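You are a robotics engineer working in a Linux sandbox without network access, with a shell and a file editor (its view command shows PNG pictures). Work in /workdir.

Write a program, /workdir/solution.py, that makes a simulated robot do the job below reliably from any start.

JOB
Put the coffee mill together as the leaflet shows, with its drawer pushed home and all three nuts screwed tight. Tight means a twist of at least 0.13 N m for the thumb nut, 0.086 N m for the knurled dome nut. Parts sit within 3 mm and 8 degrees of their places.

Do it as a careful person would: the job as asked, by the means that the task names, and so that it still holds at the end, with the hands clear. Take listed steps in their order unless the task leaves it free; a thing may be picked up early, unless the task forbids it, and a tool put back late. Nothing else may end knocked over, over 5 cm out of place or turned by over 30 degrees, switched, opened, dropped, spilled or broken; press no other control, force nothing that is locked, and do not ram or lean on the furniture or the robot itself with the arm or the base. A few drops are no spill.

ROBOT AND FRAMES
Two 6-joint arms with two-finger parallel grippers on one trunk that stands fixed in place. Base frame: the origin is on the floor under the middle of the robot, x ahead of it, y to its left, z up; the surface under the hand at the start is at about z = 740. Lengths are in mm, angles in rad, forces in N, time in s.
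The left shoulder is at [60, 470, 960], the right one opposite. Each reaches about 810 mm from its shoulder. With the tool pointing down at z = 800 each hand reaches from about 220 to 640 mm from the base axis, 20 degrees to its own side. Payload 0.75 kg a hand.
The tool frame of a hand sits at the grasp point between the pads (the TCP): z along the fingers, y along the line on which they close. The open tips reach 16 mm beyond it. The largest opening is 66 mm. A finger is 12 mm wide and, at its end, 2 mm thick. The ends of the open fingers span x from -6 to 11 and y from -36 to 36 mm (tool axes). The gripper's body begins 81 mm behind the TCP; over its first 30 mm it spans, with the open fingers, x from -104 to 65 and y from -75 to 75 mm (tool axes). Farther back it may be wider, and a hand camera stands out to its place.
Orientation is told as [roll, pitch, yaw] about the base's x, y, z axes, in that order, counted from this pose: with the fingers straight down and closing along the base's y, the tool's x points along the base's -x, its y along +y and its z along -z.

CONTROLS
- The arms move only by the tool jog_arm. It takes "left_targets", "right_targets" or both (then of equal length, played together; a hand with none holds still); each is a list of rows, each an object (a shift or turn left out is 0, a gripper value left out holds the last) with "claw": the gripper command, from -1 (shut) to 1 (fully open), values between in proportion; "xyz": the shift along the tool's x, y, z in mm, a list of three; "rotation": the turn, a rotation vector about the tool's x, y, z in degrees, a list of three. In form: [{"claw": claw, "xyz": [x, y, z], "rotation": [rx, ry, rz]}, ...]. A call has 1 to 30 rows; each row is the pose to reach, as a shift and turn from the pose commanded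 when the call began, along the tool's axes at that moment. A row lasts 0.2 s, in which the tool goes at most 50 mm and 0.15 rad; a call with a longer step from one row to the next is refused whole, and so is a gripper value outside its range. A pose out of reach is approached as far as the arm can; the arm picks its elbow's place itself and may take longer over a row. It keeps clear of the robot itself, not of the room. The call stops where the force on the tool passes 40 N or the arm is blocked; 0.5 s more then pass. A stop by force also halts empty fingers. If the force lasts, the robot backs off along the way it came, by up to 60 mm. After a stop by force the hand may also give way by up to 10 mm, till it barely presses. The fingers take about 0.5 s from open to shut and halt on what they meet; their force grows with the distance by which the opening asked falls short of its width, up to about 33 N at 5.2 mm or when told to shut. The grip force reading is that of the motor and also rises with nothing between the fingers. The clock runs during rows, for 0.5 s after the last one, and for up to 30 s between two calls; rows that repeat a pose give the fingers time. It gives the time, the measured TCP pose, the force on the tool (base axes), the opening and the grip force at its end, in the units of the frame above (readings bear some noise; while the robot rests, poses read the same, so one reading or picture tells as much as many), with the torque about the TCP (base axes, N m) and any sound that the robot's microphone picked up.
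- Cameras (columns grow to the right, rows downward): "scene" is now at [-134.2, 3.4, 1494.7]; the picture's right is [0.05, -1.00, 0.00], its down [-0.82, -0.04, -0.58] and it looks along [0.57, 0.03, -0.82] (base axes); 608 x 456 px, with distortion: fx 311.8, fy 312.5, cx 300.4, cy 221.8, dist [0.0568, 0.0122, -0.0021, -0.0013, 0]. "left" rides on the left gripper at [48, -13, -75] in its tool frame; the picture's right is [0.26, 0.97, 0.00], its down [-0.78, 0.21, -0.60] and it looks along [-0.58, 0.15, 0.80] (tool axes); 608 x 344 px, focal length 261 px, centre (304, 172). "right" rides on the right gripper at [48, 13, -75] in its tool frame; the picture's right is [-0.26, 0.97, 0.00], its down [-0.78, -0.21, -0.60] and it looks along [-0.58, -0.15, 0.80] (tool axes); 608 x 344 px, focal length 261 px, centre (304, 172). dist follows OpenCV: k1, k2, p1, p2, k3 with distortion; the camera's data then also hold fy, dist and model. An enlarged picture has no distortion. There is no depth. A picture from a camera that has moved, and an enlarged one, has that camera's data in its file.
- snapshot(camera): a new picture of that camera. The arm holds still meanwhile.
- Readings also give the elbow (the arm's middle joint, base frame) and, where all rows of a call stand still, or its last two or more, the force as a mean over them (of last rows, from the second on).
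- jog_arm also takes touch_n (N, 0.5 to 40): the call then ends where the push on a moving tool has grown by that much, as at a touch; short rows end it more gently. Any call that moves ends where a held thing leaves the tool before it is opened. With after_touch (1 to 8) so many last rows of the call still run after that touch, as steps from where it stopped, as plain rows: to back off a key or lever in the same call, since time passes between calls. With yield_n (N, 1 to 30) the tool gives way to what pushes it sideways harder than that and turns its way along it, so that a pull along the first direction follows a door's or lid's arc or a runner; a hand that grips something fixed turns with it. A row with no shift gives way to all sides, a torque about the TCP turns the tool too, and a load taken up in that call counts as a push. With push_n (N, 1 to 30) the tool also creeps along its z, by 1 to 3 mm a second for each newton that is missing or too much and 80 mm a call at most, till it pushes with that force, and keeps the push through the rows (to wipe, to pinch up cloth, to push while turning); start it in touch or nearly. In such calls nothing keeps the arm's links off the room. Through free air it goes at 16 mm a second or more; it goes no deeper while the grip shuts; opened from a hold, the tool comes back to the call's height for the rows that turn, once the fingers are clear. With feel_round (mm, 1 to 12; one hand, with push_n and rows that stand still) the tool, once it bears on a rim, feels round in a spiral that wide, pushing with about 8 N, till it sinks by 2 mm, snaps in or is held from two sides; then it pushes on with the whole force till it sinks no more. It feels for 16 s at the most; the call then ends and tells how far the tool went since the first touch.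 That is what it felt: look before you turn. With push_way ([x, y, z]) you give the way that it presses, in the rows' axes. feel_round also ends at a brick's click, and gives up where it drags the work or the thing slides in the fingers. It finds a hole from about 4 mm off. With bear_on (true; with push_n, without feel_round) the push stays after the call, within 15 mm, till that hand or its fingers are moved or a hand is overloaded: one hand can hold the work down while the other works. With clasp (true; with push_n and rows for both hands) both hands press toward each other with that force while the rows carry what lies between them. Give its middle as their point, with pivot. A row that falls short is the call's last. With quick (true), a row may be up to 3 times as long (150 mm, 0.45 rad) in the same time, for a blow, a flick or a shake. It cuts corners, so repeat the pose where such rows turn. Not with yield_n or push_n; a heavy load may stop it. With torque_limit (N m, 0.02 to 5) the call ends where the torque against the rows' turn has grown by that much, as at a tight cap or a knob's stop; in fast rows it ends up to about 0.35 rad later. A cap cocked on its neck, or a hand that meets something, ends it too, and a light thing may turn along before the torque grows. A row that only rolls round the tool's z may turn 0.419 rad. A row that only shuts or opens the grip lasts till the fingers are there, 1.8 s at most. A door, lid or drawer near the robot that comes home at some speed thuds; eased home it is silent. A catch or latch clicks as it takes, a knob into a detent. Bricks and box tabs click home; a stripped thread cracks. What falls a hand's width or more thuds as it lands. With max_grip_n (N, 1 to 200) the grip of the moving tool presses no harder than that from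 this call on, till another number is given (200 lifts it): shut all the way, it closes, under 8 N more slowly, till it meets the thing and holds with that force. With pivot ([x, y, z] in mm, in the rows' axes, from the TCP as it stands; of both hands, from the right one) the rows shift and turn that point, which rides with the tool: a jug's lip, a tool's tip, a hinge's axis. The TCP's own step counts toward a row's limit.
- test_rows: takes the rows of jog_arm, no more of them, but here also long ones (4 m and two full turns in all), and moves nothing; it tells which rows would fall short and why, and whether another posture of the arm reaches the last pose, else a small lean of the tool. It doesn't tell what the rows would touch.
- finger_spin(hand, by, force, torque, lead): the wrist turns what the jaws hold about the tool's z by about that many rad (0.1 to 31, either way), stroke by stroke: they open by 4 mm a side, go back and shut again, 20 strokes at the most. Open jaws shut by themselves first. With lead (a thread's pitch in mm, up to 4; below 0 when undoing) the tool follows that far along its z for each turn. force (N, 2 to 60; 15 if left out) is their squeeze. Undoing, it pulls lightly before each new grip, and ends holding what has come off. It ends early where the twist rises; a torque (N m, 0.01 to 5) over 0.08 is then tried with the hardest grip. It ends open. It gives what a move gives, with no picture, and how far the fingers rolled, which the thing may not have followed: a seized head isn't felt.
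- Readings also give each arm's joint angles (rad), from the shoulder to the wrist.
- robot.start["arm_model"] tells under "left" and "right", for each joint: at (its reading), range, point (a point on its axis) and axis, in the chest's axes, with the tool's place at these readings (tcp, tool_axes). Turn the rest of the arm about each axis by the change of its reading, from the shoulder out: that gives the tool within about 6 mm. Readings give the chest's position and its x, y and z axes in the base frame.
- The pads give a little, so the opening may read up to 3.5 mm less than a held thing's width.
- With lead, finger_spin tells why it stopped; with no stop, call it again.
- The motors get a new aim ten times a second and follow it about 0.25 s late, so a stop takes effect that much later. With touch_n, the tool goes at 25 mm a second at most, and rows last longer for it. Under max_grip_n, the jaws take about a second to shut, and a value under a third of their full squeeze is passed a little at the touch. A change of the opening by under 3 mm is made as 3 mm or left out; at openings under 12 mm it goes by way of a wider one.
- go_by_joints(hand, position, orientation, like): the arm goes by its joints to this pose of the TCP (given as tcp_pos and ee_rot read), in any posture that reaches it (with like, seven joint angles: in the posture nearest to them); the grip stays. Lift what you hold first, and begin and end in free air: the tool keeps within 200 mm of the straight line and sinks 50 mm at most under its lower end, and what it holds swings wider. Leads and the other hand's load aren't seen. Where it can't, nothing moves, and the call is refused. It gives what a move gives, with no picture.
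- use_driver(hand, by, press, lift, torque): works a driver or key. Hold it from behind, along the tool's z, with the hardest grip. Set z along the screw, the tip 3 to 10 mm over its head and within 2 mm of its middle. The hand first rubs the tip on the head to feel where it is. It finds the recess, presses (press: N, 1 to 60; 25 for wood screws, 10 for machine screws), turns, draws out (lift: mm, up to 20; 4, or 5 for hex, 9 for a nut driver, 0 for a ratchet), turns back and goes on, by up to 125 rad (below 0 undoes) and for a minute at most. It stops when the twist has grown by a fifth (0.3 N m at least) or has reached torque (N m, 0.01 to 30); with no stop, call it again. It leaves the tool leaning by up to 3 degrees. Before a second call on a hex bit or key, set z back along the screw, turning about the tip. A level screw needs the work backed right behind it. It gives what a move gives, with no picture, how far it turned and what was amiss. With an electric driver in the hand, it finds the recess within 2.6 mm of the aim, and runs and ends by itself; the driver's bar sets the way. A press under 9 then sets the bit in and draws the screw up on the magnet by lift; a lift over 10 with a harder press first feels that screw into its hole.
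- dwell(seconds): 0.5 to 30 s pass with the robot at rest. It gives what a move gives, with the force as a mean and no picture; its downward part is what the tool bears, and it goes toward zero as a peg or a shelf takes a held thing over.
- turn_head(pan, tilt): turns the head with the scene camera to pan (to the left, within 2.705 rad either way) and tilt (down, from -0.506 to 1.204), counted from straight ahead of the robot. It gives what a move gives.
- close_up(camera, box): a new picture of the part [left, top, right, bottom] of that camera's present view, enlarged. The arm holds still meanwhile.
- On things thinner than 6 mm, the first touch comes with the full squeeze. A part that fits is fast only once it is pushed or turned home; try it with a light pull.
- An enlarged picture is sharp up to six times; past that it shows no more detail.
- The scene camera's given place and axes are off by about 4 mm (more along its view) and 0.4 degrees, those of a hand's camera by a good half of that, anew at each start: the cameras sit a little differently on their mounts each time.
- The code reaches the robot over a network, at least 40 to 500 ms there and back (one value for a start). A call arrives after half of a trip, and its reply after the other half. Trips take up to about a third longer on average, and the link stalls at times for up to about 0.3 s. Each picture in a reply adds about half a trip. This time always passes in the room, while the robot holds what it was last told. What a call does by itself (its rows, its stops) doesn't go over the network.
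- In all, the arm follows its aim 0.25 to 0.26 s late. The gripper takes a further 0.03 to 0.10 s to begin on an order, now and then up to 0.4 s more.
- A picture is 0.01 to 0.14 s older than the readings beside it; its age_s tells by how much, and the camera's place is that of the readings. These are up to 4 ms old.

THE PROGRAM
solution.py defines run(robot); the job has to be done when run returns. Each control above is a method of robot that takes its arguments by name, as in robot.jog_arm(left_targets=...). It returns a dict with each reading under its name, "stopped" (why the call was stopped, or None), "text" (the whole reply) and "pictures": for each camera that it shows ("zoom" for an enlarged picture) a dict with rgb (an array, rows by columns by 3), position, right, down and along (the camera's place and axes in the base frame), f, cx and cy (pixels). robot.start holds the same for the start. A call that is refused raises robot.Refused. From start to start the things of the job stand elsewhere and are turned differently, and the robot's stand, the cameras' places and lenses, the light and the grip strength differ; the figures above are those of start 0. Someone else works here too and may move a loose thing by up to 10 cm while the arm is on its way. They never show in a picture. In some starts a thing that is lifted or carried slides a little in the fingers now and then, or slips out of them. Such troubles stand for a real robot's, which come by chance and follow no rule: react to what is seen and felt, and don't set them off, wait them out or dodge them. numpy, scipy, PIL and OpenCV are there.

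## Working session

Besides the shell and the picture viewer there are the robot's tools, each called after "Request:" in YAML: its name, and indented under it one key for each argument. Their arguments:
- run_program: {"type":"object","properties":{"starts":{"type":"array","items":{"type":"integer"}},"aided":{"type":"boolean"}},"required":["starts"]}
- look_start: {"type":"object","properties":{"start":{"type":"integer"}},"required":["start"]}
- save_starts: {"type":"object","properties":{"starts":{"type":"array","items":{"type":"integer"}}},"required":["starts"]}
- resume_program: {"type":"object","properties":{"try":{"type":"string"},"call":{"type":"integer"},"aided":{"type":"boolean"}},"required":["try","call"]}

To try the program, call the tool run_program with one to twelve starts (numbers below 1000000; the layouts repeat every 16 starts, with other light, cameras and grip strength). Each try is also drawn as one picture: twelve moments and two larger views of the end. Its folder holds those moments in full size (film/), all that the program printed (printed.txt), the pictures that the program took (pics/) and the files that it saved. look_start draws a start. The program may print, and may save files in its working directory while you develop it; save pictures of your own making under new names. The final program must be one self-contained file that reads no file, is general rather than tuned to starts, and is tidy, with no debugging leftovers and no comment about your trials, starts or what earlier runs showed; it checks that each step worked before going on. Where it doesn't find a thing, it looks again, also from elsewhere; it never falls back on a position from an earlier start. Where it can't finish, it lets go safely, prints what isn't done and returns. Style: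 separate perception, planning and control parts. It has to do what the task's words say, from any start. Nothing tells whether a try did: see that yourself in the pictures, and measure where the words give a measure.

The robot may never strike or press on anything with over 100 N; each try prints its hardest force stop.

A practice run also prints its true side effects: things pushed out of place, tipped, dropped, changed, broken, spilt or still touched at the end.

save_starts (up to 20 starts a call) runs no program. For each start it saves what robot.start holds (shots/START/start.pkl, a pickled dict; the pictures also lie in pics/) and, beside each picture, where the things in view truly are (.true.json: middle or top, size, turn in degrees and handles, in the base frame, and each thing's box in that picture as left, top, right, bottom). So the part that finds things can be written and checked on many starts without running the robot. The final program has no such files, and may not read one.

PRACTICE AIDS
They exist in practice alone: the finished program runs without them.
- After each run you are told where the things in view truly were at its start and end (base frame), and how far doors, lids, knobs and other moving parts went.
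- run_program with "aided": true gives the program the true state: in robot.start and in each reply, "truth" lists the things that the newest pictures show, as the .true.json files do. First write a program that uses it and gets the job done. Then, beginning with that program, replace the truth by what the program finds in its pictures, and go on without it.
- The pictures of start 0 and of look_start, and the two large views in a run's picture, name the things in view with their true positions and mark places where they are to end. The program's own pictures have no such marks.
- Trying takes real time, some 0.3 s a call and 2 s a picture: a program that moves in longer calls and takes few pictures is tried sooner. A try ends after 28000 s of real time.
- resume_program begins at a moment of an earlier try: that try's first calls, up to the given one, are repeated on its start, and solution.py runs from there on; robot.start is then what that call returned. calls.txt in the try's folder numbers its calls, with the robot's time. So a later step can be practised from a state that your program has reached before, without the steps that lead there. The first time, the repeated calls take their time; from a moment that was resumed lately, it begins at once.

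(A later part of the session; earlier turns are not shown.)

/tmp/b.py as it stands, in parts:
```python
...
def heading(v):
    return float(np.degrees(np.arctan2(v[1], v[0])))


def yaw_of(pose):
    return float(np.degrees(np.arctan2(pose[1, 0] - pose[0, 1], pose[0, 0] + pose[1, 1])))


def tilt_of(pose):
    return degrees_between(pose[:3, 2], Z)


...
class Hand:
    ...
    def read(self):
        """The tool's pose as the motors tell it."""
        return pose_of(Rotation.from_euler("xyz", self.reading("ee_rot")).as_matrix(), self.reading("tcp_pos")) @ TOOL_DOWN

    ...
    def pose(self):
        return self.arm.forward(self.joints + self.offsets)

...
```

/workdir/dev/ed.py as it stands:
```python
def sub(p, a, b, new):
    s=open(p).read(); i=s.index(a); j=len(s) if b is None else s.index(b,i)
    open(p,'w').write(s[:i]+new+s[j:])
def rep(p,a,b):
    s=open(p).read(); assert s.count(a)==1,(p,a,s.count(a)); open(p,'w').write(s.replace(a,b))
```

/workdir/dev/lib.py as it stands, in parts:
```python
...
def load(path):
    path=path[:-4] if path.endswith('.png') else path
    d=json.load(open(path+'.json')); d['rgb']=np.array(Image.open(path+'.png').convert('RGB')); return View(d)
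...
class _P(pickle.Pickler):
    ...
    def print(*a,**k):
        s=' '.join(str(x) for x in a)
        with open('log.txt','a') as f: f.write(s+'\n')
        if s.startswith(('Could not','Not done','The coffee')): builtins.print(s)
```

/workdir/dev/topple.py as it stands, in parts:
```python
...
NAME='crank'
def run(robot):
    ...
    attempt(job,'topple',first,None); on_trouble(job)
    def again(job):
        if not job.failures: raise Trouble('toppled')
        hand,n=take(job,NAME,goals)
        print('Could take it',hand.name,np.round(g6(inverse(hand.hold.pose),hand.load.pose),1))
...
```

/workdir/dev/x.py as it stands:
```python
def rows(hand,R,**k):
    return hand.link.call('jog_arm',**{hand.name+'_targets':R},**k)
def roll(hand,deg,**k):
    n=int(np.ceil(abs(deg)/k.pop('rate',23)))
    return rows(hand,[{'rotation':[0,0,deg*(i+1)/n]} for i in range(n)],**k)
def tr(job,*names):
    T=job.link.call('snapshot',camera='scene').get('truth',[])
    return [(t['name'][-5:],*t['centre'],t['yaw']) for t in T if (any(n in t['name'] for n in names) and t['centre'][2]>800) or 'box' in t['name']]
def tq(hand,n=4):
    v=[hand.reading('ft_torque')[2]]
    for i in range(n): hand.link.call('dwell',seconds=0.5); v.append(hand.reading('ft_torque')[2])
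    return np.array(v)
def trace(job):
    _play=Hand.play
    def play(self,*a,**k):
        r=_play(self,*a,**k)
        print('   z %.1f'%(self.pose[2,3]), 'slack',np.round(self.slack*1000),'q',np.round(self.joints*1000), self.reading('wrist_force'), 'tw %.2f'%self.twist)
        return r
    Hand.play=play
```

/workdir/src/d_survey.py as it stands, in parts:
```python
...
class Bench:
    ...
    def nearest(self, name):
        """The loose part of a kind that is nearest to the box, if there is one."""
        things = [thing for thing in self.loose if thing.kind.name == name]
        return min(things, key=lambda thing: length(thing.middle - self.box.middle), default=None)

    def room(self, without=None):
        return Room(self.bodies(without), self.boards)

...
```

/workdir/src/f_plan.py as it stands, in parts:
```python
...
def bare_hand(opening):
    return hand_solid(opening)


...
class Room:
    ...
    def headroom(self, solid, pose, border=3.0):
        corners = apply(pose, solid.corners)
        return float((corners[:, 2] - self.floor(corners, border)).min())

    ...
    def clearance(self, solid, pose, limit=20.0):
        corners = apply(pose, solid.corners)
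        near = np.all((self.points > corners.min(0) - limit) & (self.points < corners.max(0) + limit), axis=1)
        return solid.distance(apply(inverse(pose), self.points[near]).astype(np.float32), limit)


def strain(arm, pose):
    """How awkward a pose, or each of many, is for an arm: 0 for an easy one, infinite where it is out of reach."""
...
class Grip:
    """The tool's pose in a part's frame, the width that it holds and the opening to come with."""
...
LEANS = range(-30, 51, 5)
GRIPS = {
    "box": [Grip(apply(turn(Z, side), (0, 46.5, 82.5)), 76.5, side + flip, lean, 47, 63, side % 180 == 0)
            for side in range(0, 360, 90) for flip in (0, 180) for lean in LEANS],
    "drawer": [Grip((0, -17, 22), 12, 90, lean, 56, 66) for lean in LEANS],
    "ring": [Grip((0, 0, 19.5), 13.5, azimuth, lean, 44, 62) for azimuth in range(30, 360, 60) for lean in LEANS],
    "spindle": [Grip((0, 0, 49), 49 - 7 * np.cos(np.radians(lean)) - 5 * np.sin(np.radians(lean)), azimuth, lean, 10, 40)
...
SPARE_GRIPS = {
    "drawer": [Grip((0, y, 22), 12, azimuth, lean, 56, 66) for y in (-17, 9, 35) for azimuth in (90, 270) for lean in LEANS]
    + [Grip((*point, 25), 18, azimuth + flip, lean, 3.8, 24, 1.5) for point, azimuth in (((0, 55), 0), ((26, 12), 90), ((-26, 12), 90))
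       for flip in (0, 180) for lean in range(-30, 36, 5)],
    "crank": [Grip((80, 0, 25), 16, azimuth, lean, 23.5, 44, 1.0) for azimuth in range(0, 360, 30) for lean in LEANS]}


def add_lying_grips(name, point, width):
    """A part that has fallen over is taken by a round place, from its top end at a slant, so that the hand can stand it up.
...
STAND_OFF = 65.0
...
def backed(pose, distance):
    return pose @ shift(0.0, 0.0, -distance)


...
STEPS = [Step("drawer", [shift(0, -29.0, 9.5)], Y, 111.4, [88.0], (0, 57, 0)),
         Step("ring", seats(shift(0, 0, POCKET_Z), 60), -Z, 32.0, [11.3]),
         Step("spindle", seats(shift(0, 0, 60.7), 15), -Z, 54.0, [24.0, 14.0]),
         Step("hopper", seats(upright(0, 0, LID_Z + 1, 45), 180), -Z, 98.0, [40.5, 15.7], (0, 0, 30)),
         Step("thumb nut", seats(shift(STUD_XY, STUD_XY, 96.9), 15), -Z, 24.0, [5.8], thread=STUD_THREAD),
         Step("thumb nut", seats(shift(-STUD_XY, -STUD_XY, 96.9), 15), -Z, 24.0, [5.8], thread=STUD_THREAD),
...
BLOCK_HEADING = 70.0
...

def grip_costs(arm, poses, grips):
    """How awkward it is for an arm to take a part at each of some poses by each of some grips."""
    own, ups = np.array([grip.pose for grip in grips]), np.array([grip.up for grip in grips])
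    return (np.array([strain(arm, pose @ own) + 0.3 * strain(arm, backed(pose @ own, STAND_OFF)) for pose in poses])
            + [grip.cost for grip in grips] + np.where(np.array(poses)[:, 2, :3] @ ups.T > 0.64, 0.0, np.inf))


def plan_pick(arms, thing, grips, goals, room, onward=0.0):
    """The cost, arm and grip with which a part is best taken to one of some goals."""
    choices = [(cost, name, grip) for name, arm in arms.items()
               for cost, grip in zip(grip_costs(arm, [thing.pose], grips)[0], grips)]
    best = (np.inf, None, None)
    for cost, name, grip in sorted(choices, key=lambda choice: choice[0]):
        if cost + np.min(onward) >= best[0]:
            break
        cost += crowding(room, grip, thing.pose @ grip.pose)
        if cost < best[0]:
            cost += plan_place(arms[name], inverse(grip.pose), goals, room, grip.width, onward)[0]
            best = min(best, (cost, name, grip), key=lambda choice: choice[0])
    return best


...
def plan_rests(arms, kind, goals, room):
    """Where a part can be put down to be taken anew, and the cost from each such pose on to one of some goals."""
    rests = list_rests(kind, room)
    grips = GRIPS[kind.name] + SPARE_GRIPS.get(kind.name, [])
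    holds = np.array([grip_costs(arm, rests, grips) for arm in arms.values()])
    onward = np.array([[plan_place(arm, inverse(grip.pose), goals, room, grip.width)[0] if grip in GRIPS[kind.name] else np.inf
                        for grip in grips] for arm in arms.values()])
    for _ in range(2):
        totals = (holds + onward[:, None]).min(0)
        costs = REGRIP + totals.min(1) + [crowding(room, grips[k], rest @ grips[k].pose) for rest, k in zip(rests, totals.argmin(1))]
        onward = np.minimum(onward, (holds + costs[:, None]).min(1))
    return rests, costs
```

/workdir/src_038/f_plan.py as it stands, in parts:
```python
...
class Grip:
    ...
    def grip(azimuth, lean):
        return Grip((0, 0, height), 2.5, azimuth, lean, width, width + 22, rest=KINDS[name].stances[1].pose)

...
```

Request:
run_program:
  starts: [0,1,2,3,5,7,8,11,13,14]
  aided: true

```text
start 0: the program ran to its end; ended at 187 s after 92 calls; force stops 0; side effects: none; picture: runs/046_start0/film.png
truly, at the start (base frame, mm): coffee mill box middle [440.0, 120.0, 791.0], turned -164.0 degrees; mill drawer middle [534.0, 431.0, 768.0], turned 68.0 degrees; ring burr middle [410.0, 258.0, 759.0], turned 86.0 degrees; burr spindle middle [613.0, 280.0, 804.0], turned -93.0 degrees; mill hopper middle [613.0, -136.0, 776.0], turned 80.0 degrees; mill crank middle [460.0, -106.0, 768.0], turned -90.0 degrees; thumb nut middle [428.0, -28.0, 758.0], turned -35.0 degrees; thumb nut middle [525.0, -39.0, 758.0], turned -108.0 degrees; knurled dome nut middle [492.0, -208.0, 760.0], turned 148.0 degrees; hopper board middle [545.0, -105.0, 745.0], turned -90.0 degrees
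truly, at the end (base frame, mm): coffee mill box middle [312.0, -74.0, 791.0], turned -179.0 degrees; mill drawer middle [534.0, 431.0, 768.0], turned 68.0 degrees; ring burr middle [410.0, 258.0, 759.0], turned 86.0 degrees; burr spindle middle [613.0, 280.0, 804.0], turned -93.0 degrees; mill hopper middle [613.0, -136.0, 776.0], turned 80.0 degrees; mill crank middle [450.0, -99.0, 761.0], turned -89.0 degrees; thumb nut middle [428.0, -28.0, 758.0], turned -35.0 degrees; thumb nut middle [525.0, -39.0, 758.0], turned -108.0 degrees; knurled dome nut middle [492.0, -208.0, 760.0], turned 148.0 degrees; hopper board middle [545.0, -105.0, 745.0], turned -90.0 degrees; burr board middle [545.0, 328.0, 752.0], turned -93.0 degrees
Could not take: toppled.
Could not take: no hand can take the crank.
Could not take: no hand can take the crank.
Could not take: no hand can take the crank.
Could not take: no hand can take the crank.

start 1: the program ran to its end; ended at 126 s after 86 calls; force stops 0; side effects: mill crank is still touched; picture: runs/046_start1/film.png
truly, at the start (base frame, mm): coffee mill box middle [585.0, 14.0, 791.0], turned 80.0 degrees; mill drawer middle [500.0, 296.0, 769.0], turned 143.0 degrees; ring burr middle [492.0, 176.0, 762.0], turned -5.0 degrees; burr spindle middle [667.0, 184.0, 804.0], turned -90.0 degrees; mill hopper middle [655.0, -205.0, 776.0], turned -90.0 degrees; mill crank middle [423.0, -264.0, 758.0], turned 24.0 degrees; thumb nut middle [553.0, -165.0, 758.0], turned -104.0 degrees; thumb nut middle [494.0, -156.0, 758.0], turned 69.0 degrees; knurled dome nut middle [576.0, -355.0, 750.0], turned -166.0 degrees; burr board middle [597.0, 229.0, 752.0], turned -90.0 degrees
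truly, at the end (base frame, mm): coffee mill box middle [295.0, -75.0, 791.0], turned 179.0 degrees; mill drawer middle [500.0, 296.0, 769.0], turned 143.0 degrees; ring burr middle [492.0, 176.0, 762.0], turned -5.0 degrees; burr spindle middle [667.0, 184.0, 804.0], turned -90.0 degrees; mill hopper middle [655.0, -205.0, 776.0], turned -90.0 degrees; mill crank middle [401.0, -268.0, 784.0], turned 9.0 degrees; thumb nut middle [553.0, -165.0, 758.0], turned -104.0 degrees; thumb nut middle [494.0, -156.0, 758.0], turned 69.0 degrees; hopper board middle [595.0, -205.0, 745.0], turned -90.0 degrees
Could not take: toppled.

start 2: the program ran to its end; ended at 166 s after 95 calls; force stops 0; side effects: none; picture: runs/046_start2/film.png
truly, at the start (base frame, mm): coffee mill box middle [460.0, 105.0, 791.0], turned 0.0 degrees; mill drawer middle [437.0, 384.0, 769.0], turned 115.0 degrees; ring burr middle [507.0, 274.0, 762.0], turned 12.0 degrees; burr spindle middle [614.0, 284.0, 804.0], turned -94.0 degrees; mill hopper middle [605.0, -105.0, 776.0], turned -90.0 degrees; mill crank middle [383.0, -143.0, 758.0], turned 39.0 degrees; thumb nut middle [468.0, -72.0, 758.0], turned 45.0 degrees; thumb nut middle [520.0, -105.0, 758.0], turned 90.0 degrees; knurled dome nut middle [436.0, -226.0, 750.0], turned 101.0 degrees; hopper board middle [545.0, -105.0, 745.0], turned -90.0 degrees; burr board middle [548.0, 334.0, 752.0], turned -94.0 degrees
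truly, at the end (base frame, mm): coffee mill box middle [310.0, -26.0, 791.0], turned -177.0 degrees; mill drawer middle [437.0, 384.0, 769.0], turned 115.0 degrees; ring burr middle [507.0, 274.0, 762.0], turned 12.0 degrees; burr spindle middle [614.0, 284.0, 804.0], turned -94.0 degrees; mill hopper middle [605.0, -105.0, 776.0], turned -90.0 degrees; mill crank middle [360.0, -119.0, 751.0], turned 6.0 degrees; thumb nut middle [468.0, -72.0, 758.0], turned 45.0 degrees; thumb nut middle [520.0, -105.0, 758.0], turned 90.0 degrees; knurled dome nut middle [436.0, -226.0, 750.0], turned 101.0 degrees; hopper board middle [545.0, -105.0, 745.0], turned -90.0 degrees; burr board middle [548.0, 334.0, 752.0], turned -94.0 degrees
Could not take: toppled.
Could not take: no hand can take the crank.
Could not take: no hand can take the crank.
Could not take: no hand can take the crank.
Could not take: no hand can take the crank.

start 3: the program ran to its end; ended at 189 s after 94 calls; force stops 0; side effects: mill crank is still touched; picture: runs/046_start3/film.png
truly, at the start (base frame, mm): coffee mill box middle [525.0, 71.0, 791.0], turned -107.0 degrees; mill drawer middle [575.0, 379.0, 768.0], turned -166.0 degrees; ring burr middle [483.0, 277.0, 762.0], turned 82.0 degrees; burr spindle middle [627.0, 228.0, 804.0], turned -91.0 degrees; mill hopper middle [605.0, -155.0, 776.0], turned -90.0 degrees; mill crank middle [451.0, -287.0, 764.0], turned 133.0 degrees; thumb nut middle [567.0, -283.0, 748.0], turned -24.0 degrees; thumb nut middle [492.0, -134.0, 758.0], turned 150.0 degrees; knurled dome nut middle [473.0, -180.0, 760.0], turned 147.0 degrees; hopper board middle [545.0, -155.0, 745.0], turned -90.0 degrees
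truly, at the end (base frame, mm): coffee mill box middle [304.0, -74.0, 791.0], turned -179.0 degrees; mill drawer middle [575.0, 379.0, 768.0], turned -166.0 degrees; ring burr middle [483.0, 277.0, 762.0], turned 82.0 degrees; burr spindle middle [627.0, 228.0, 804.0], turned -91.0 degrees; mill hopper middle [605.0, -155.0, 776.0], turned -90.0 degrees; mill crank middle [320.0, -269.0, 783.0], turned 60.0 degrees; thumb nut middle [567.0, -283.0, 748.0], turned -24.0 degrees; thumb nut middle [492.0, -134.0, 758.0], turned 150.0 degrees; knurled dome nut middle [473.0, -180.0, 760.0], turned 147.0 degrees; hopper board middle [545.0, -155.0, 745.0], turned -90.0 degrees
Could not take: toppled.

start 5: the program ran to its end; ended at 146 s after 91 calls; force stops 0; side effects: mill crank is still touched; picture: runs/046_start5/film.png
truly, at the start (base frame, mm): coffee mill box middle [487.0, 61.0, 791.0], turned -94.0 degrees; mill drawer middle [477.0, 384.0, 767.0], turned -156.0 degrees; ring burr middle [460.0, 189.0, 762.0], turned 163.0 degrees; burr spindle middle [615.0, 230.0, 804.0], turned -90.0 degrees; mill hopper middle [622.0, -267.0, 775.0], turned 92.0 degrees; mill crank middle [501.0, -297.0, 758.0], turned 144.0 degrees; thumb nut middle [443.0, -150.0, 758.0], turned 40.0 degrees; thumb nut middle [522.0, -66.0, 758.0], turned -99.0 degrees; knurled dome nut middle [369.0, -194.0, 750.0], turned -111.0 degrees; hopper board middle [545.0, -155.0, 745.0], turned -90.0 degrees; burr board middle [545.0, 275.0, 752.0], turned -90.0 degrees
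truly, at the end (base frame, mm): coffee mill box middle [318.0, -57.0, 791.0], turned -179.0 degrees; mill drawer middle [477.0, 384.0, 767.0], turned -156.0 degrees; ring burr middle [460.0, 189.0, 762.0], turned 163.0 degrees; burr spindle middle [615.0, 230.0, 804.0], turned -90.0 degrees; mill hopper middle [622.0, -267.0, 775.0], turned 92.0 degrees; mill crank middle [325.0, -269.0, 783.0], turned -1.0 degrees; thumb nut middle [443.0, -150.0, 758.0], turned 40.0 degrees; thumb nut middle [522.0, -66.0, 758.0], turned -99.0 degrees; knurled dome nut middle [369.0, -194.0, 750.0], turned -111.0 degrees; hopper board middle [545.0, -155.0, 745.0], turned -90.0 degrees
Could not take: toppled.

start 7: the program ran to its end; ended at 160 s after 101 calls; force stops 0; side effects: mill crank is still touched; picture: runs/046_start7/film.png
truly, at the start (base frame, mm): coffee mill box middle [496.0, 7.0, 791.0], turned 20.0 degrees; mill drawer middle [445.0, 291.0, 769.0], turned -58.0 degrees; ring burr middle [616.0, 273.0, 762.0], turned -27.0 degrees; burr spindle middle [626.0, 179.0, 804.0], turned -88.0 degrees; mill hopper middle [630.0, -248.0, 776.0], turned -92.0 degrees; mill crank middle [480.0, -226.0, 768.0], turned 20.0 degrees; thumb nut middle [536.0, -116.0, 758.0], turned 176.0 degrees; thumb nut middle [471.0, -120.0, 758.0], turned -70.0 degrees; knurled dome nut middle [459.0, -308.0, 760.0], turned 31.0 degrees; hopper board middle [545.0, -205.0, 745.0], turned -90.0 degrees; burr board middle [555.0, 221.0, 752.0], turned -88.0 degrees
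truly, at the end (base frame, mm): coffee mill box middle [293.0, -69.0, 791.0], turned 175.0 degrees; mill drawer middle [445.0, 291.0, 769.0], turned -58.0 degrees; ring burr middle [616.0, 273.0, 762.0], turned -27.0 degrees; burr spindle middle [626.0, 179.0, 804.0], turned -88.0 degrees; mill hopper middle [630.0, -248.0, 776.0], turned -92.0 degrees; mill crank middle [506.0, -159.0, 797.0], turned 35.0 degrees; thumb nut middle [536.0, -116.0, 758.0], turned 176.0 degrees; thumb nut middle [471.0, -120.0, 758.0], turned -70.0 degrees; knurled dome nut middle [459.0, -308.0, 760.0], turned 31.0 degrees; hopper board middle [545.0, -205.0, 745.0], turned -90.0 degrees; coffee mill leaflet middle [808.0, 64.0, 873.0], turned -89.0 degrees; burr board middle [555.0, 221.0, 752.0], turned -88.0 degrees
Could not take: toppled.
Could not take: the crank is not where it was.

start 8: the program ran to its end; ended at 106 s after 72 calls; force stops 0; side effects: mill crank is still touched; picture: runs/046_start8/film.png
truly, at the start (base frame, mm): coffee mill box middle [459.0, 16.0, 791.0], turned -114.0 degrees; mill drawer middle [536.0, 329.0, 769.0], turned -148.0 degrees; ring burr middle [570.0, 181.0, 762.0], turned -36.0 degrees; burr spindle middle [636.0, 201.0, 804.0], turned -84.0 degrees; mill hopper middle [644.0, -262.0, 776.0], turned 2.0 degrees; mill crank middle [408.0, -277.0, 765.0], turned 59.0 degrees; thumb nut middle [475.0, -126.0, 758.0], turned -129.0 degrees; thumb nut middle [521.0, -141.0, 758.0], turned -173.0 degrees; knurled dome nut middle [496.0, -332.0, 750.0], turned 156.0 degrees; hopper board middle [545.0, -205.0, 745.0], turned -90.0 degrees
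truly, at the end (base frame, mm): coffee mill box middle [311.0, -77.0, 791.0], turned -178.0 degrees; mill drawer middle [536.0, 329.0, 769.0], turned -148.0 degrees; ring burr middle [570.0, 181.0, 762.0], turned -36.0 degrees; burr spindle middle [636.0, 201.0, 804.0], turned -84.0 degrees; mill hopper middle [644.0, -262.0, 776.0], turned 2.0 degrees; mill crank middle [397.0, -277.0, 788.0], turned 51.0 degrees; thumb nut middle [475.0, -126.0, 758.0], turned -128.0 degrees; thumb nut middle [521.0, -141.0, 758.0], turned -173.0 degrees; knurled dome nut middle [496.0, -332.0, 750.0], turned 156.0 degrees; hopper board middle [545.0, -205.0, 745.0], turned -90.0 degrees
Could not take: toppled.

start 11: the program ran to its end; ended at 154 s after 89 calls; force stops 0; side effects: none; picture: runs/046_start11/film.png
truly, at the start (base frame, mm): coffee mill box middle [566.0, 5.0, 791.0], turned 82.0 degrees; mill drawer middle [432.0, 261.0, 769.0], turned -48.0 degrees; ring burr middle [567.0, 301.0, 760.0], turned -86.0 degrees; burr spindle middle [626.0, 151.0, 804.0], turned -91.0 degrees; mill hopper middle [605.0, -205.0, 776.0], turned -90.0 degrees; mill crank middle [408.0, -300.0, 765.0], turned 55.0 degrees; thumb nut middle [534.0, -148.0, 758.0], turned 108.0 degrees; thumb nut middle [600.0, -331.0, 748.0], turned 16.0 degrees; knurled dome nut middle [546.0, -337.0, 750.0], turned 88.0 degrees; hopper board middle [545.0, -205.0, 745.0], turned -90.0 degrees; burr board middle [557.0, 198.0, 752.0], turned -91.0 degrees
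truly, at the end (base frame, mm): coffee mill box middle [295.0, -73.0, 791.0], turned 180.0 degrees; mill drawer middle [432.0, 261.0, 769.0], turned -48.0 degrees; ring burr middle [567.0, 301.0, 760.0], turned -86.0 degrees; burr spindle middle [626.0, 151.0, 804.0], turned -91.0 degrees; mill hopper middle [605.0, -205.0, 776.0], turned -90.0 degrees; mill crank middle [382.0, -290.0, 752.0], turned 38.0 degrees; thumb nut middle [534.0, -148.0, 758.0], turned 108.0 degrees; thumb nut middle [600.0, -331.0, 748.0], turned 16.0 degrees; knurled dome nut middle [546.0, -337.0, 750.0], turned 88.0 degrees; hopper board middle [545.0, -205.0, 745.0], turned -90.0 degrees
Could not take: toppled.
Could not take: no hand can take the crank.
Could not take: no hand can take the crank.
Could not take: no hand can take the crank.
Could not take: no hand can take the crank.

start 13: the program ran to its end; ended at 141 s after 92 calls; force stops 0; side effects: mill crank is still touched; picture: runs/046_start13/film.png
truly, at the start (base frame, mm): coffee mill box middle [439.0, 14.0, 791.0], turned -64.0 degrees; mill drawer middle [590.0, 280.0, 769.0], turned 63.0 degrees; ring burr middle [446.0, 158.0, 762.0], turned 74.0 degrees; burr spindle middle [615.0, 180.0, 804.0], turned -90.0 degrees; mill hopper middle [605.0, -205.0, 776.0], turned -90.0 degrees; mill crank middle [390.0, -278.0, 764.0], turned -1.0 degrees; thumb nut middle [460.0, -139.0, 758.0], turned -5.0 degrees; thumb nut middle [520.0, -205.0, 758.0], turned 90.0 degrees; knurled dome nut middle [475.0, -255.0, 760.0], turned 70.0 degrees; burr board middle [545.0, 225.0, 752.0], turned -90.0 degrees; hopper board middle [545.0, -205.0, 745.0], turned -90.0 degrees
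truly, at the end (base frame, mm): coffee mill box middle [307.0, -82.0, 791.0], turned -174.0 degrees; mill drawer middle [590.0, 280.0, 769.0], turned 63.0 degrees; ring burr middle [446.0, 158.0, 762.0], turned 74.0 degrees; burr spindle middle [615.0, 180.0, 804.0], turned -90.0 degrees; mill hopper middle [605.0, -205.0, 776.0], turned -90.0 degrees; mill crank middle [322.0, -281.0, 781.0], turned -137.0 degrees; thumb nut middle [460.0, -139.0, 758.0], turned -5.0 degrees; thumb nut middle [520.0, -205.0, 758.0], turned 90.0 degrees; knurled dome nut middle [475.0, -255.0, 760.0], turned 70.0 degrees; hopper board middle [545.0, -205.0, 745.0], turned -90.0 degrees
Could not take: toppled.

start 14: the program ran to its end; ended at 197 s after 128 calls; force stops 0; side effects: mill crank is still touched; picture: runs/046_start14/film.png
truly, at the start (base frame, mm): coffee mill box middle [480.0, 1.0, 791.0], turned 100.0 degrees; mill drawer middle [493.0, 314.0, 769.0], turned -112.0 degrees; ring burr middle [623.0, 293.0, 762.0], turned 159.0 degrees; burr spindle middle [620.0, 186.0, 804.0], turned -82.0 degrees; mill hopper middle [605.0, -205.0, 776.0], turned -90.0 degrees; mill crank middle [561.0, -326.0, 758.0], turned 179.0 degrees; thumb nut middle [432.0, -131.0, 758.0], turned 68.0 degrees; thumb nut middle [512.0, -189.0, 758.0], turned 23.0 degrees; knurled dome nut middle [414.0, -312.0, 750.0], turned -75.0 degrees; burr board middle [544.0, 221.0, 752.0], turned -82.0 degrees; hopper board middle [545.0, -205.0, 745.0], turned -90.0 degrees
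truly, at the end (base frame, mm): coffee mill box middle [294.0, -72.0, 791.0], turned -179.0 degrees; mill drawer middle [493.0, 314.0, 769.0], turned -112.0 degrees; ring burr middle [623.0, 293.0, 762.0], turned 159.0 degrees; burr spindle middle [620.0, 186.0, 804.0], turned -82.0 degrees; mill hopper middle [605.0, -205.0, 776.0], turned -90.0 degrees; mill crank middle [321.0, -266.0, 781.0], turned -180.0 degrees; thumb nut middle [432.0, -131.0, 758.0], turned 68.0 degrees; thumb nut middle [512.0, -189.0, 758.0], turned 23.0 degrees; hopper board middle [545.0, -205.0, 745.0], turned -90.0 degrees
Could not take: toppled.
Could not take: the crank is not where it was.
```

```bash
cd /workdir; for s in 0 1 2 3 5 7 8 11 13 14; do echo "== $s"; awk '/DONE bring/,0' runs/046_start$s/log.txt | grep "PICK\|PUT\|TROUBLE\|CLOSE\|SCAN\|Could\|SLID\|STOP\|put \[" | sed 's/TROUBLE.*\(crank [^;]*\).*/T \1/' | cut -c1-110 | head -16; done
```

```text
== 0
PICK crank right 5 1.4
  T crank [450, -99, 761] y-89.0 t90
Could not take: toppled.
  T crank [450, -99, 761] y-89.0 t90
  CLOSE 0.63 208 [448. -98. 760.] [448. -98. 761.] 89
Could not take: no hand can take the crank.
  T crank [450, -99, 761] y-89.0 t90
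  CLOSE 0.61 210 [447. -98. 760.] [447. -98. 761.] 88
Could not take: no hand can take the crank.
  T crank [450, -99, 761] y-89.0 t90
  CLOSE 0.65 209 [448. -97. 761.] [448. -97. 761.] 89
Could not take: no hand can take the crank.
  T crank [450, -99, 761] y-89.0 t90
  CLOSE 0.62 211 [448. -98. 762.] [448. -98. 762.] 89
Could not take: no hand can take the crank.
  T crank [450, -99, 761] y-89.0 t90
== 1
PICK crank right 0 0.3
  T crank [397, -271, 758] y9.0 t0
Could not take: toppled.
  T crank [397, -271, 758] y9.0 t0
  CLOSE 0.63 204 [ 402. -272.  756.] [ 401. -273.  759.] 2
PICK crank right 5 0.3
Could take it right [-0.7 -0.  -1.2  0.3  0.2  0. ]
  T crank [401, -268, 784] y9.0 t1
== 2
PICK crank right 8 1.5
  T crank [360, -119, 751] y6.0 t90
Could not take: toppled.
  T crank [360, -119, 751] y6.0 t90
  CLOSE 0.63 213 [ 361. -121.  753.] [ 361. -121.  752.] 90
Could not take: no hand can take the crank.
  T crank [360, -119, 751] y6.0 t90
  CLOSE 0.63 213 [ 361. -122.  753.] [ 361. -121.  752.] 90
Could not take: no hand can take the crank.
  T crank [360, -119, 751] y6.0 t90
  CLOSE 0.62 212 [ 361. -121.  753.] [ 361. -121.  752.] 90
Could not take: no hand can take the crank.
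  T crank [360, -119, 751] y6.0 t90
  CLOSE 0.63 215 [ 361. -121.  755.] [ 361. -120.  753.] 90
Could not take: no hand can take the crank.
  T crank [360, -119, 751] y6.0 t90
== 3
PICK crank right 10 0.3
  T crank [416, -321, 751] y146.0 t90
Could not take: toppled.
  T crank [416, -321, 751] y146.0 t90
  CLOSE 0.59 220 [ 416. -323.  753.] [ 417. -322.  751.] 89
PICK crank right 29 16.3
PUT crank [ 299. -306.  740.] 60 0 12.634308135251972
  put [ 0.77 -0.03  0.19  0.58  0.29 -0.01] [-5.8 -3.  12.1]
PICK crank right 5 0.5
Could take it right [-0.8  0.2 -1.  -0.8 -0.2 -1.2]
  T crank [320, -269, 782] y60.0 t0
== 5
PICK crank right 10 0.9
  T crank [499, -335, 751] y144.0 t90
Could not take: toppled.
  T crank [499, -335, 751] y144.0 t90
  CLOSE 0.68 214 [ 498. -340.  751.] [ 498. -340.  751.] 88
PICK crank right 38 14.3
PUT crank [ 279. -270.  740.] 0 0 10.72364378783911
  SLID [-0.4   0.33 -0.48  1.31  0.31  0.61] 0.5631612479966758 0.6406720840037738
  put [ 2.63  2.06  0.85  0.62  0.01 -0.07] [-6.1 -2.8 13. ]
PICK crank right 5 0.7
Could take it right [ 0.1  0.2 -1.5 -0.2 -0.2  0.2]
  T crank [325, -269, 783] y-1.0 t0
== 7
PICK crank right 2 0.2
  T crank [476, -216, 768] y14.0 t0
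Could not take: toppled.
  T crank [476, -216, 768] y14.0 t0
  CLOSE 0.58 205 [ 481. -216.  768.] [ 480. -217.  769.] 1
PICK crank right 1 0.2
Could not take: the crank is not where it was.
  T crank [501, -160, 768] y35.0 t0
  CLOSE 0.57 206 [ 506. -161.  768.] [ 506. -161.  768.] 1
PICK crank right 1 0.3
Could take it right [-0.   0.1  1.1 -0.1  0.2 -0.7]
  T crank [506, -159, 796] y35.0 t1
== 8
PICK crank right 12 0.5
  T crank [397, -275, 764] y51.0 t9
Could not take: toppled.
  T crank [397, -275, 764] y51.0 t9
  CLOSE 0.63 229 [ 394. -277.  765.] [ 395. -277.  764.] 10
PICK crank right 8 0.5
Could take it right [-0.2  0.2 -0.6 -0.6 -0.3 -0.8]
  T crank [397, -277, 788] y51.0 t10
== 11
PICK crank right 10 0.6
  T crank [382, -290, 752] y38.0 t99
Could not take: toppled.
  T crank [382, -290, 752] y38.0 t99
  CLOSE 0.61 155 [ 383. -290.  752.] [ 383. -290.  752.] 99
Could not take: no hand can take the crank.
  T crank [382, -290, 752] y38.0 t99
  CLOSE 0.59 157 [ 382. -290.  751.] [ 381. -290.  752.] 99
Could not take: no hand can take the crank.
  T crank [382, -290, 752] y38.0 t99
  CLOSE 0.59 155 [ 382. -290.  751.] [ 381. -290.  752.] 99
Could not take: no hand can take the crank.
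  T crank [382, -290, 752] y38.0 t99
  CLOSE 0.56 155 [ 382. -290.  751.] [ 382. -290.  752.] 99
Could not take: no hand can take the crank.
  T crank [382, -290, 752] y38.0 t99
== 13
PICK crank right 4 0.5
  T crank [368, -287, 751] y-35.0 t90
Could not take: toppled.
  T crank [368, -287, 751] y-35.0 t90
  CLOSE 0.64 222 [ 366. -284.  752.] [ 366. -285.  753.] 90
PICK crank right 30 18.9
PUT crank [ 356. -249.  740.] -150 0 14.95226058025216
  put [ 0.88 -0.61  2.09  0.77  0.2  -0.35] [-5.8 -3.1 18.1]
PICK crank right 0 1.8
Could take it right [-0.9 -0.  -0.8  0.3  0.3 -4.8]
  T crank [322, -281, 781] y-137.0 t1
== 14
PICK crank right 1 11.4
PUT crank [ 309. -310.  740.] 75 0 10.455984031592212
  put [ 0.35 -0.05 -0.25 -0.14 -0.34 -0.06] [-6.7 -4.1 10.5]
PICK crank right 10 0.4
  T crank [341, -316, 751] y42.0 t90
Could not take: toppled.
  T crank [341, -316, 751] y42.0 t90
  CLOSE 0.69 209 [ 339. -317.  749.] [ 338. -318.  751.] 92
PICK crank right 42 13.5
Could not take: the crank is not where it was.
  T crank [318, -367, 751] y38.0 t90
  CLOSE 0.67 208 [ 315. -368.  750.] [ 314. -368.  752.] 92
PICK crank right 42 13.4
PUT crank [ 361. -270.  740.] 180 0 10.42419753990561
  put [ 1.34  1.98  1.    0.76 -0.02 -0.15] [-6.3 -3.6 16.6]
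PICK crank right 0 0.4
```

```bash
cd /workdir && cat > /tmp/e.py <<'EOF'
exec(open('/workdir/dev/ed.py').read())
P='src/f_plan.py'
rep(P,'''    "crank": [Grip((80, 0, 25), 16, azimuth, lean, 23.5, 44, 1.0) for azimuth in range(0, 360, 30) for lean in LEANS]}
''','''    "crank": [Grip((80, 0, 25), 16, azimuth, lean, 23.5, 44, 1.0) for azimuth in range(0, 360, 30) for lean in LEANS]
    + [Grip((x, 0, width / 2), 4, azimuth, lean, width, width + 20, 1.0, rest=stance.pose) for x, width in ((0, 12), (40, 4.5))
       for stance in KINDS["crank"].stances[1:] for azimuth in (0, 180) for lean in range(-30, 31, 5)]}
''')
EOF
python3 /tmp/e.py; cat > dev/whynot.py <<'EOF'
exec(open('/workdir/dev/lib.py').read())
class R: start={}
def rest(path):
    class U(pickle.Unpickler):
        def persistent_load(s,p): return None if p=='link' else {'g':globals(),'k':KINDS,'b':BOARDS}[p[0]][p[2:]]
    return U(open(path,'rb')).load()[1]
name=sys.argv[1]
for d in sys.argv[2:]:
    f=sorted(glob.glob(d+'/trouble*.pkl'),key=os.path.getmtime)[-1]; job=rest(f); bench=job.bench; arms=job.arms
    step=[s for s in STEPS if s.name==name][0]
    goals=[bench.box.pose@p for p in step.places if name!='crank' or 30 <= (yaw_of(bench.box.pose @ p) - BLOCK_HEADING) % 360 < 150]
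    thing=bench.nearest(name); room=bench.room(thing); t0=time.time()
    rests,onward=plan_rests(arms,thing.kind,goals,room)
    G=GRIPS[name]+SPARE_GRIPS.get(name,[])
    c=plan_pick(arms,thing,G,rests,room,onward)
    print(d,np.round(thing.middle),round(yaw_of(thing.pose)),'top',round(heading(thing.pose[:3,2])),c[0],c[1],c[2] and (c[2].point,c[2].width,round(tilt_of(thing.pose@c[2].pose@TOOL_DOWN))),'%.1fs'%(time.time()-t0), 'finite rests',np.isfinite(onward).sum(),len(onward))
    if c[1] is None:
        for n,a in arms.items():
            gc=grip_costs(a,[thing.pose],G)[0]; ok=np.flatnonzero(np.isfinite(gc))
            print(n,len(ok),[(G[k].point,round(gc[k],1),round(min(room.clearance(bare_hand(G[k].opening),backed(thing.pose@G[k].pose,dd),15.0) for dd in (0,20,65)),1),round(room.headroom(bare_hand(G[k].opening),thing.pose@G[k].pose),1)) for k in ok[np.argsort(gc[ok])][:8]])
EOF
python3 dev/whynot.py crank runs/046_start{0,2,11}
```

```text
runs/046_start0 [448. -98. 762.] -88 top -179 inf None None 2.7s finite rests 49 216
left 7 [((0, 0, 6.0), np.float64(5.1), 6.1, 2.3), ((0, 0, 6.0), np.float64(5.6), 6.1, 1.1), ((0, 0, 6.0), np.float64(6.8), 7.6, 2.2), ((0, 0, 6.0), np.float64(7.6), 7.6, 1.2), ((80, 0, 23), np.float64(9.6), -36.9, -0.3), ((80, 0, 23), np.float64(9.8), -37.2, -1.3), ((80, 0, 23), np.float64(10.4), -26.2, -1.0)]
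right 84 [((80, 0, 23), np.float64(0.0), 14.0, 2.7), ((80, 0, 23), np.float64(0.0), 5.7, 2.5), ((80, 0, 23), np.float64(0.1), 15.0, 2.4), ((80, 0, 23), np.float64(0.1), 10.9, 2.4), ((80, 0, 23), np.float64(0.2), 0.5, 2.4), ((80, 0, 23), np.float64(0.2), 5.8, 2.7), ((80, 0, 23), np.float64(0.4), -3.1, 2.8), ((80, 0, 23), np.float64(0.4), -4.7, 2.3)]
runs/046_start2 [ 361. -120.  753.] 8 top 97 inf None None 3.0s finite rests 52 216
left 18 [((80, 0, 23), np.float64(3.6), -25.7, 1.6), ((80, 0, 23), np.float64(4.0), -32.6, 1.6), ((80, 0, 23), np.float64(4.2), -36.6, 2.9), ((80, 0, 23), np.float64(4.8), -20.4, 1.7), ((80, 0, 23), np.float64(5.0), -39.0, 1.5), ((80, 0, 23), np.float64(5.4), -22.3, 7.3), ((80, 0, 23), np.float64(5.7), -33.9, 4.0), ((80, 0, 23), np.float64(5.9), -45.8, 1.4)]
right 112 [((80, 0, 23), np.float64(0.0), 0.5, 2.3), ((80, 0, 23), np.float64(0.0), -7.8, 2.3), ((80, 0, 23), np.float64(0.0), 3.4, 2.4), ((80, 0, 23), np.float64(0.0), -2.5, 2.2), ((80, 0, 23), np.float64(0.1), -4.7, 2.2), ((80, 0, 23), np.float64(0.1), -11.2, 2.4), ((80, 0, 23), np.float64(0.2), 6.5, 2.5), ((80, 0, 23), np.float64(0.2), 3.7, 2.1)]
runs/046_start11 [ 382. -290.  752.] 34 top 127 inf None None 2.8s finite rests 48 216
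left 0 []
right 90 [((80, 0, 23), np.float64(0.1), -8.5, -5.3), ((80, 0, 23), np.float64(0.1), 15.0, -5.9), ((80, 0, 23), np.float64(0.1), 15.0, -6.0), ((80, 0, 23), np.float64(0.1), -0.3, -5.6), ((80, 0, 23), np.float64(0.1), 15.0, -5.1), ((80, 0, 23), np.float64(0.1), 8.4, -5.0), ((80, 0, 23), np.float64(0.2), -17.4, -5.1), ((80, 0, 23), np.float64(0.2), 15.0, -5.9)]
```

```bash
cd /workdir && cat > /tmp/e.py <<'EOF'
exec(open('/workdir/dev/ed.py').read())
P='src/f_plan.py'
sub(P,'def grip_costs','def plan_pick','''def grip_costs(arm, poses, grips):
    """How awkward it is for an arm to take a part at each of some poses by each of some grips, and to put it down there."""
    tools = np.array(poses)[:, None] @ np.array([grip.pose for grip in grips])
    costs = np.array([strain(arm, row) + 0.3 * strain(arm, backed(row, STAND_OFF)) for row in tools]) + [grip.cost for grip in grips]
    suited = np.array(poses)[:, 2, :3] @ np.array([grip.up for grip in grips]).T > 0.64
    return np.where(suited, costs, np.inf), np.where(tools[..., 2, 2] < -0.6, costs, np.inf)


''')
rep(P,'grip_costs(arm, [thing.pose], grips)[0], grips)','grip_costs(arm, [thing.pose], grips)[0][0], grips)')
rep(P,'''    holds = np.array([grip_costs(arm, rests, grips) for arm in arms.values()])
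''','''    takes, puts = np.stack([grip_costs(arm, rests, grips) for arm in arms.values()], 1)
''')
rep(P,'totals = (holds + onward','totals = (takes + onward')
rep(P,'np.minimum(onward, (holds + costs','np.minimum(onward, (puts + costs')
EOF
python3 /tmp/e.py; grep -n "grip_costs" src/*.py dev/*.py | cut -c1-60; sed -i 's/grip_costs(a,\[thing.pose\],G)\[0\]/grip_costs(a,[thing.pose],G)[0][0]/' dev/whynot.py;  python3 dev/whynot.py crank runs/046_start{0,2,11}; cat dev/lyingplan.py | head -40
```

```text
src/f_plan.py:360:def grip_costs(arm, poses, grips):
src/f_plan.py:371:               for cost, grip in zip(grip_
src/f_plan.py:400:    takes, puts = np.stack([grip_costs(arm
dev/whynot.py:19:            gc=grip_costs(a,[thing.pose],G)
runs/046_start0 [448. -98. 762.] -88 top -179 26.025380471070577 right ((80, 0, 23), 23.5, 4) 2.9s finite rests 88 216
runs/046_start2 [ 361. -120.  753.] 8 top 97 27.627565034143448 right ((80, 0, 23), 23.5, 20) 3.2s finite rests 105 216
runs/046_start11 [ 382. -290.  752.] 34 top 127 28.951117815765226 right ((80, 0, 23), 23.5, 10) 3.0s finite rests 85 216
exec(open('/workdir/dev/lib.py').read()); LOG['on']=False
st=pickle.load(open('shots/0/start.pkl','rb'))
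class R: start=st; Refused=Exception
for name,tag,si in (('spindle','t04',2),('thumb nut','t06',4),('dome nut','t11',7)):
    job=restore(R,'runs/037_start20/%s.pkl'%tag); bench=job.bench; kind=KINDS[name]
    bench.loose=[t for t in bench.loose if t.kind is not kind]
    goals=[bench.box.pose@p for p in plan_places(STEPS[si],bench)]
    room=bench.room(); t0=time.time(); rests,onward=plan_rests(job.arms,kind,goals,room); print(name,'rests',time.time()-t0,np.round(np.sort(onward)[:5],1))
    for xy in ((640,200),(540,230),(450,60),(420,-80),(560,-100)):
        out=[]
        for yaw in range(0,360,45):
            th=Thing(kind,upright(*xy,room.floor(np.array([[*xy,0.]]))[0],yaw)@shift(-apply(kind.stances[1].pose,kind.mesh.middle)*[1,1,0])@kind.stances[1].pose)
            a=plan_pick(job.arms,th,GRIPS[name],goals,room); b=plan_pick(job.arms,th,GRIPS[name]+SPARE_GRIPS[name],rests,room,onward)
            out.append('%.0f%s/%.0f'%(min(a[0],999),(a[1] or '-')[0],min(b[0],999)))
        print('  ',xy,*out,'%.0fs'%(time.time()-t0))
```

```bash
cd /workdir && python3 - <<'EOF'
exec(open('/workdir/dev/ed.py').read())
rep('dev/topple.py','''    def again(job):
''','''    if rng.random()<0.5:
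        global pick
        full=list(SPARE_GRIPS[NAME]); SPARE_GRIPS[NAME][:]=[g for g in full if g.width<20]; inner=pick; print('PINCH forced')
        def pick(*a):
            SPARE_GRIPS[NAME][:]=full; inner(*a)
        global plan_rests
        pr=plan_rests
        def plan_rests(*a):
            now=list(SPARE_GRIPS[NAME]); SPARE_GRIPS[NAME][:]=full; r=pr(*a); SPARE_GRIPS[NAME][:]=now; return r
    def again(job):
''')
rep('dev/topple.py','s*50,','s*60,')
EOF
cp dev/topple.py solution.py
```

```text
(no output)
```

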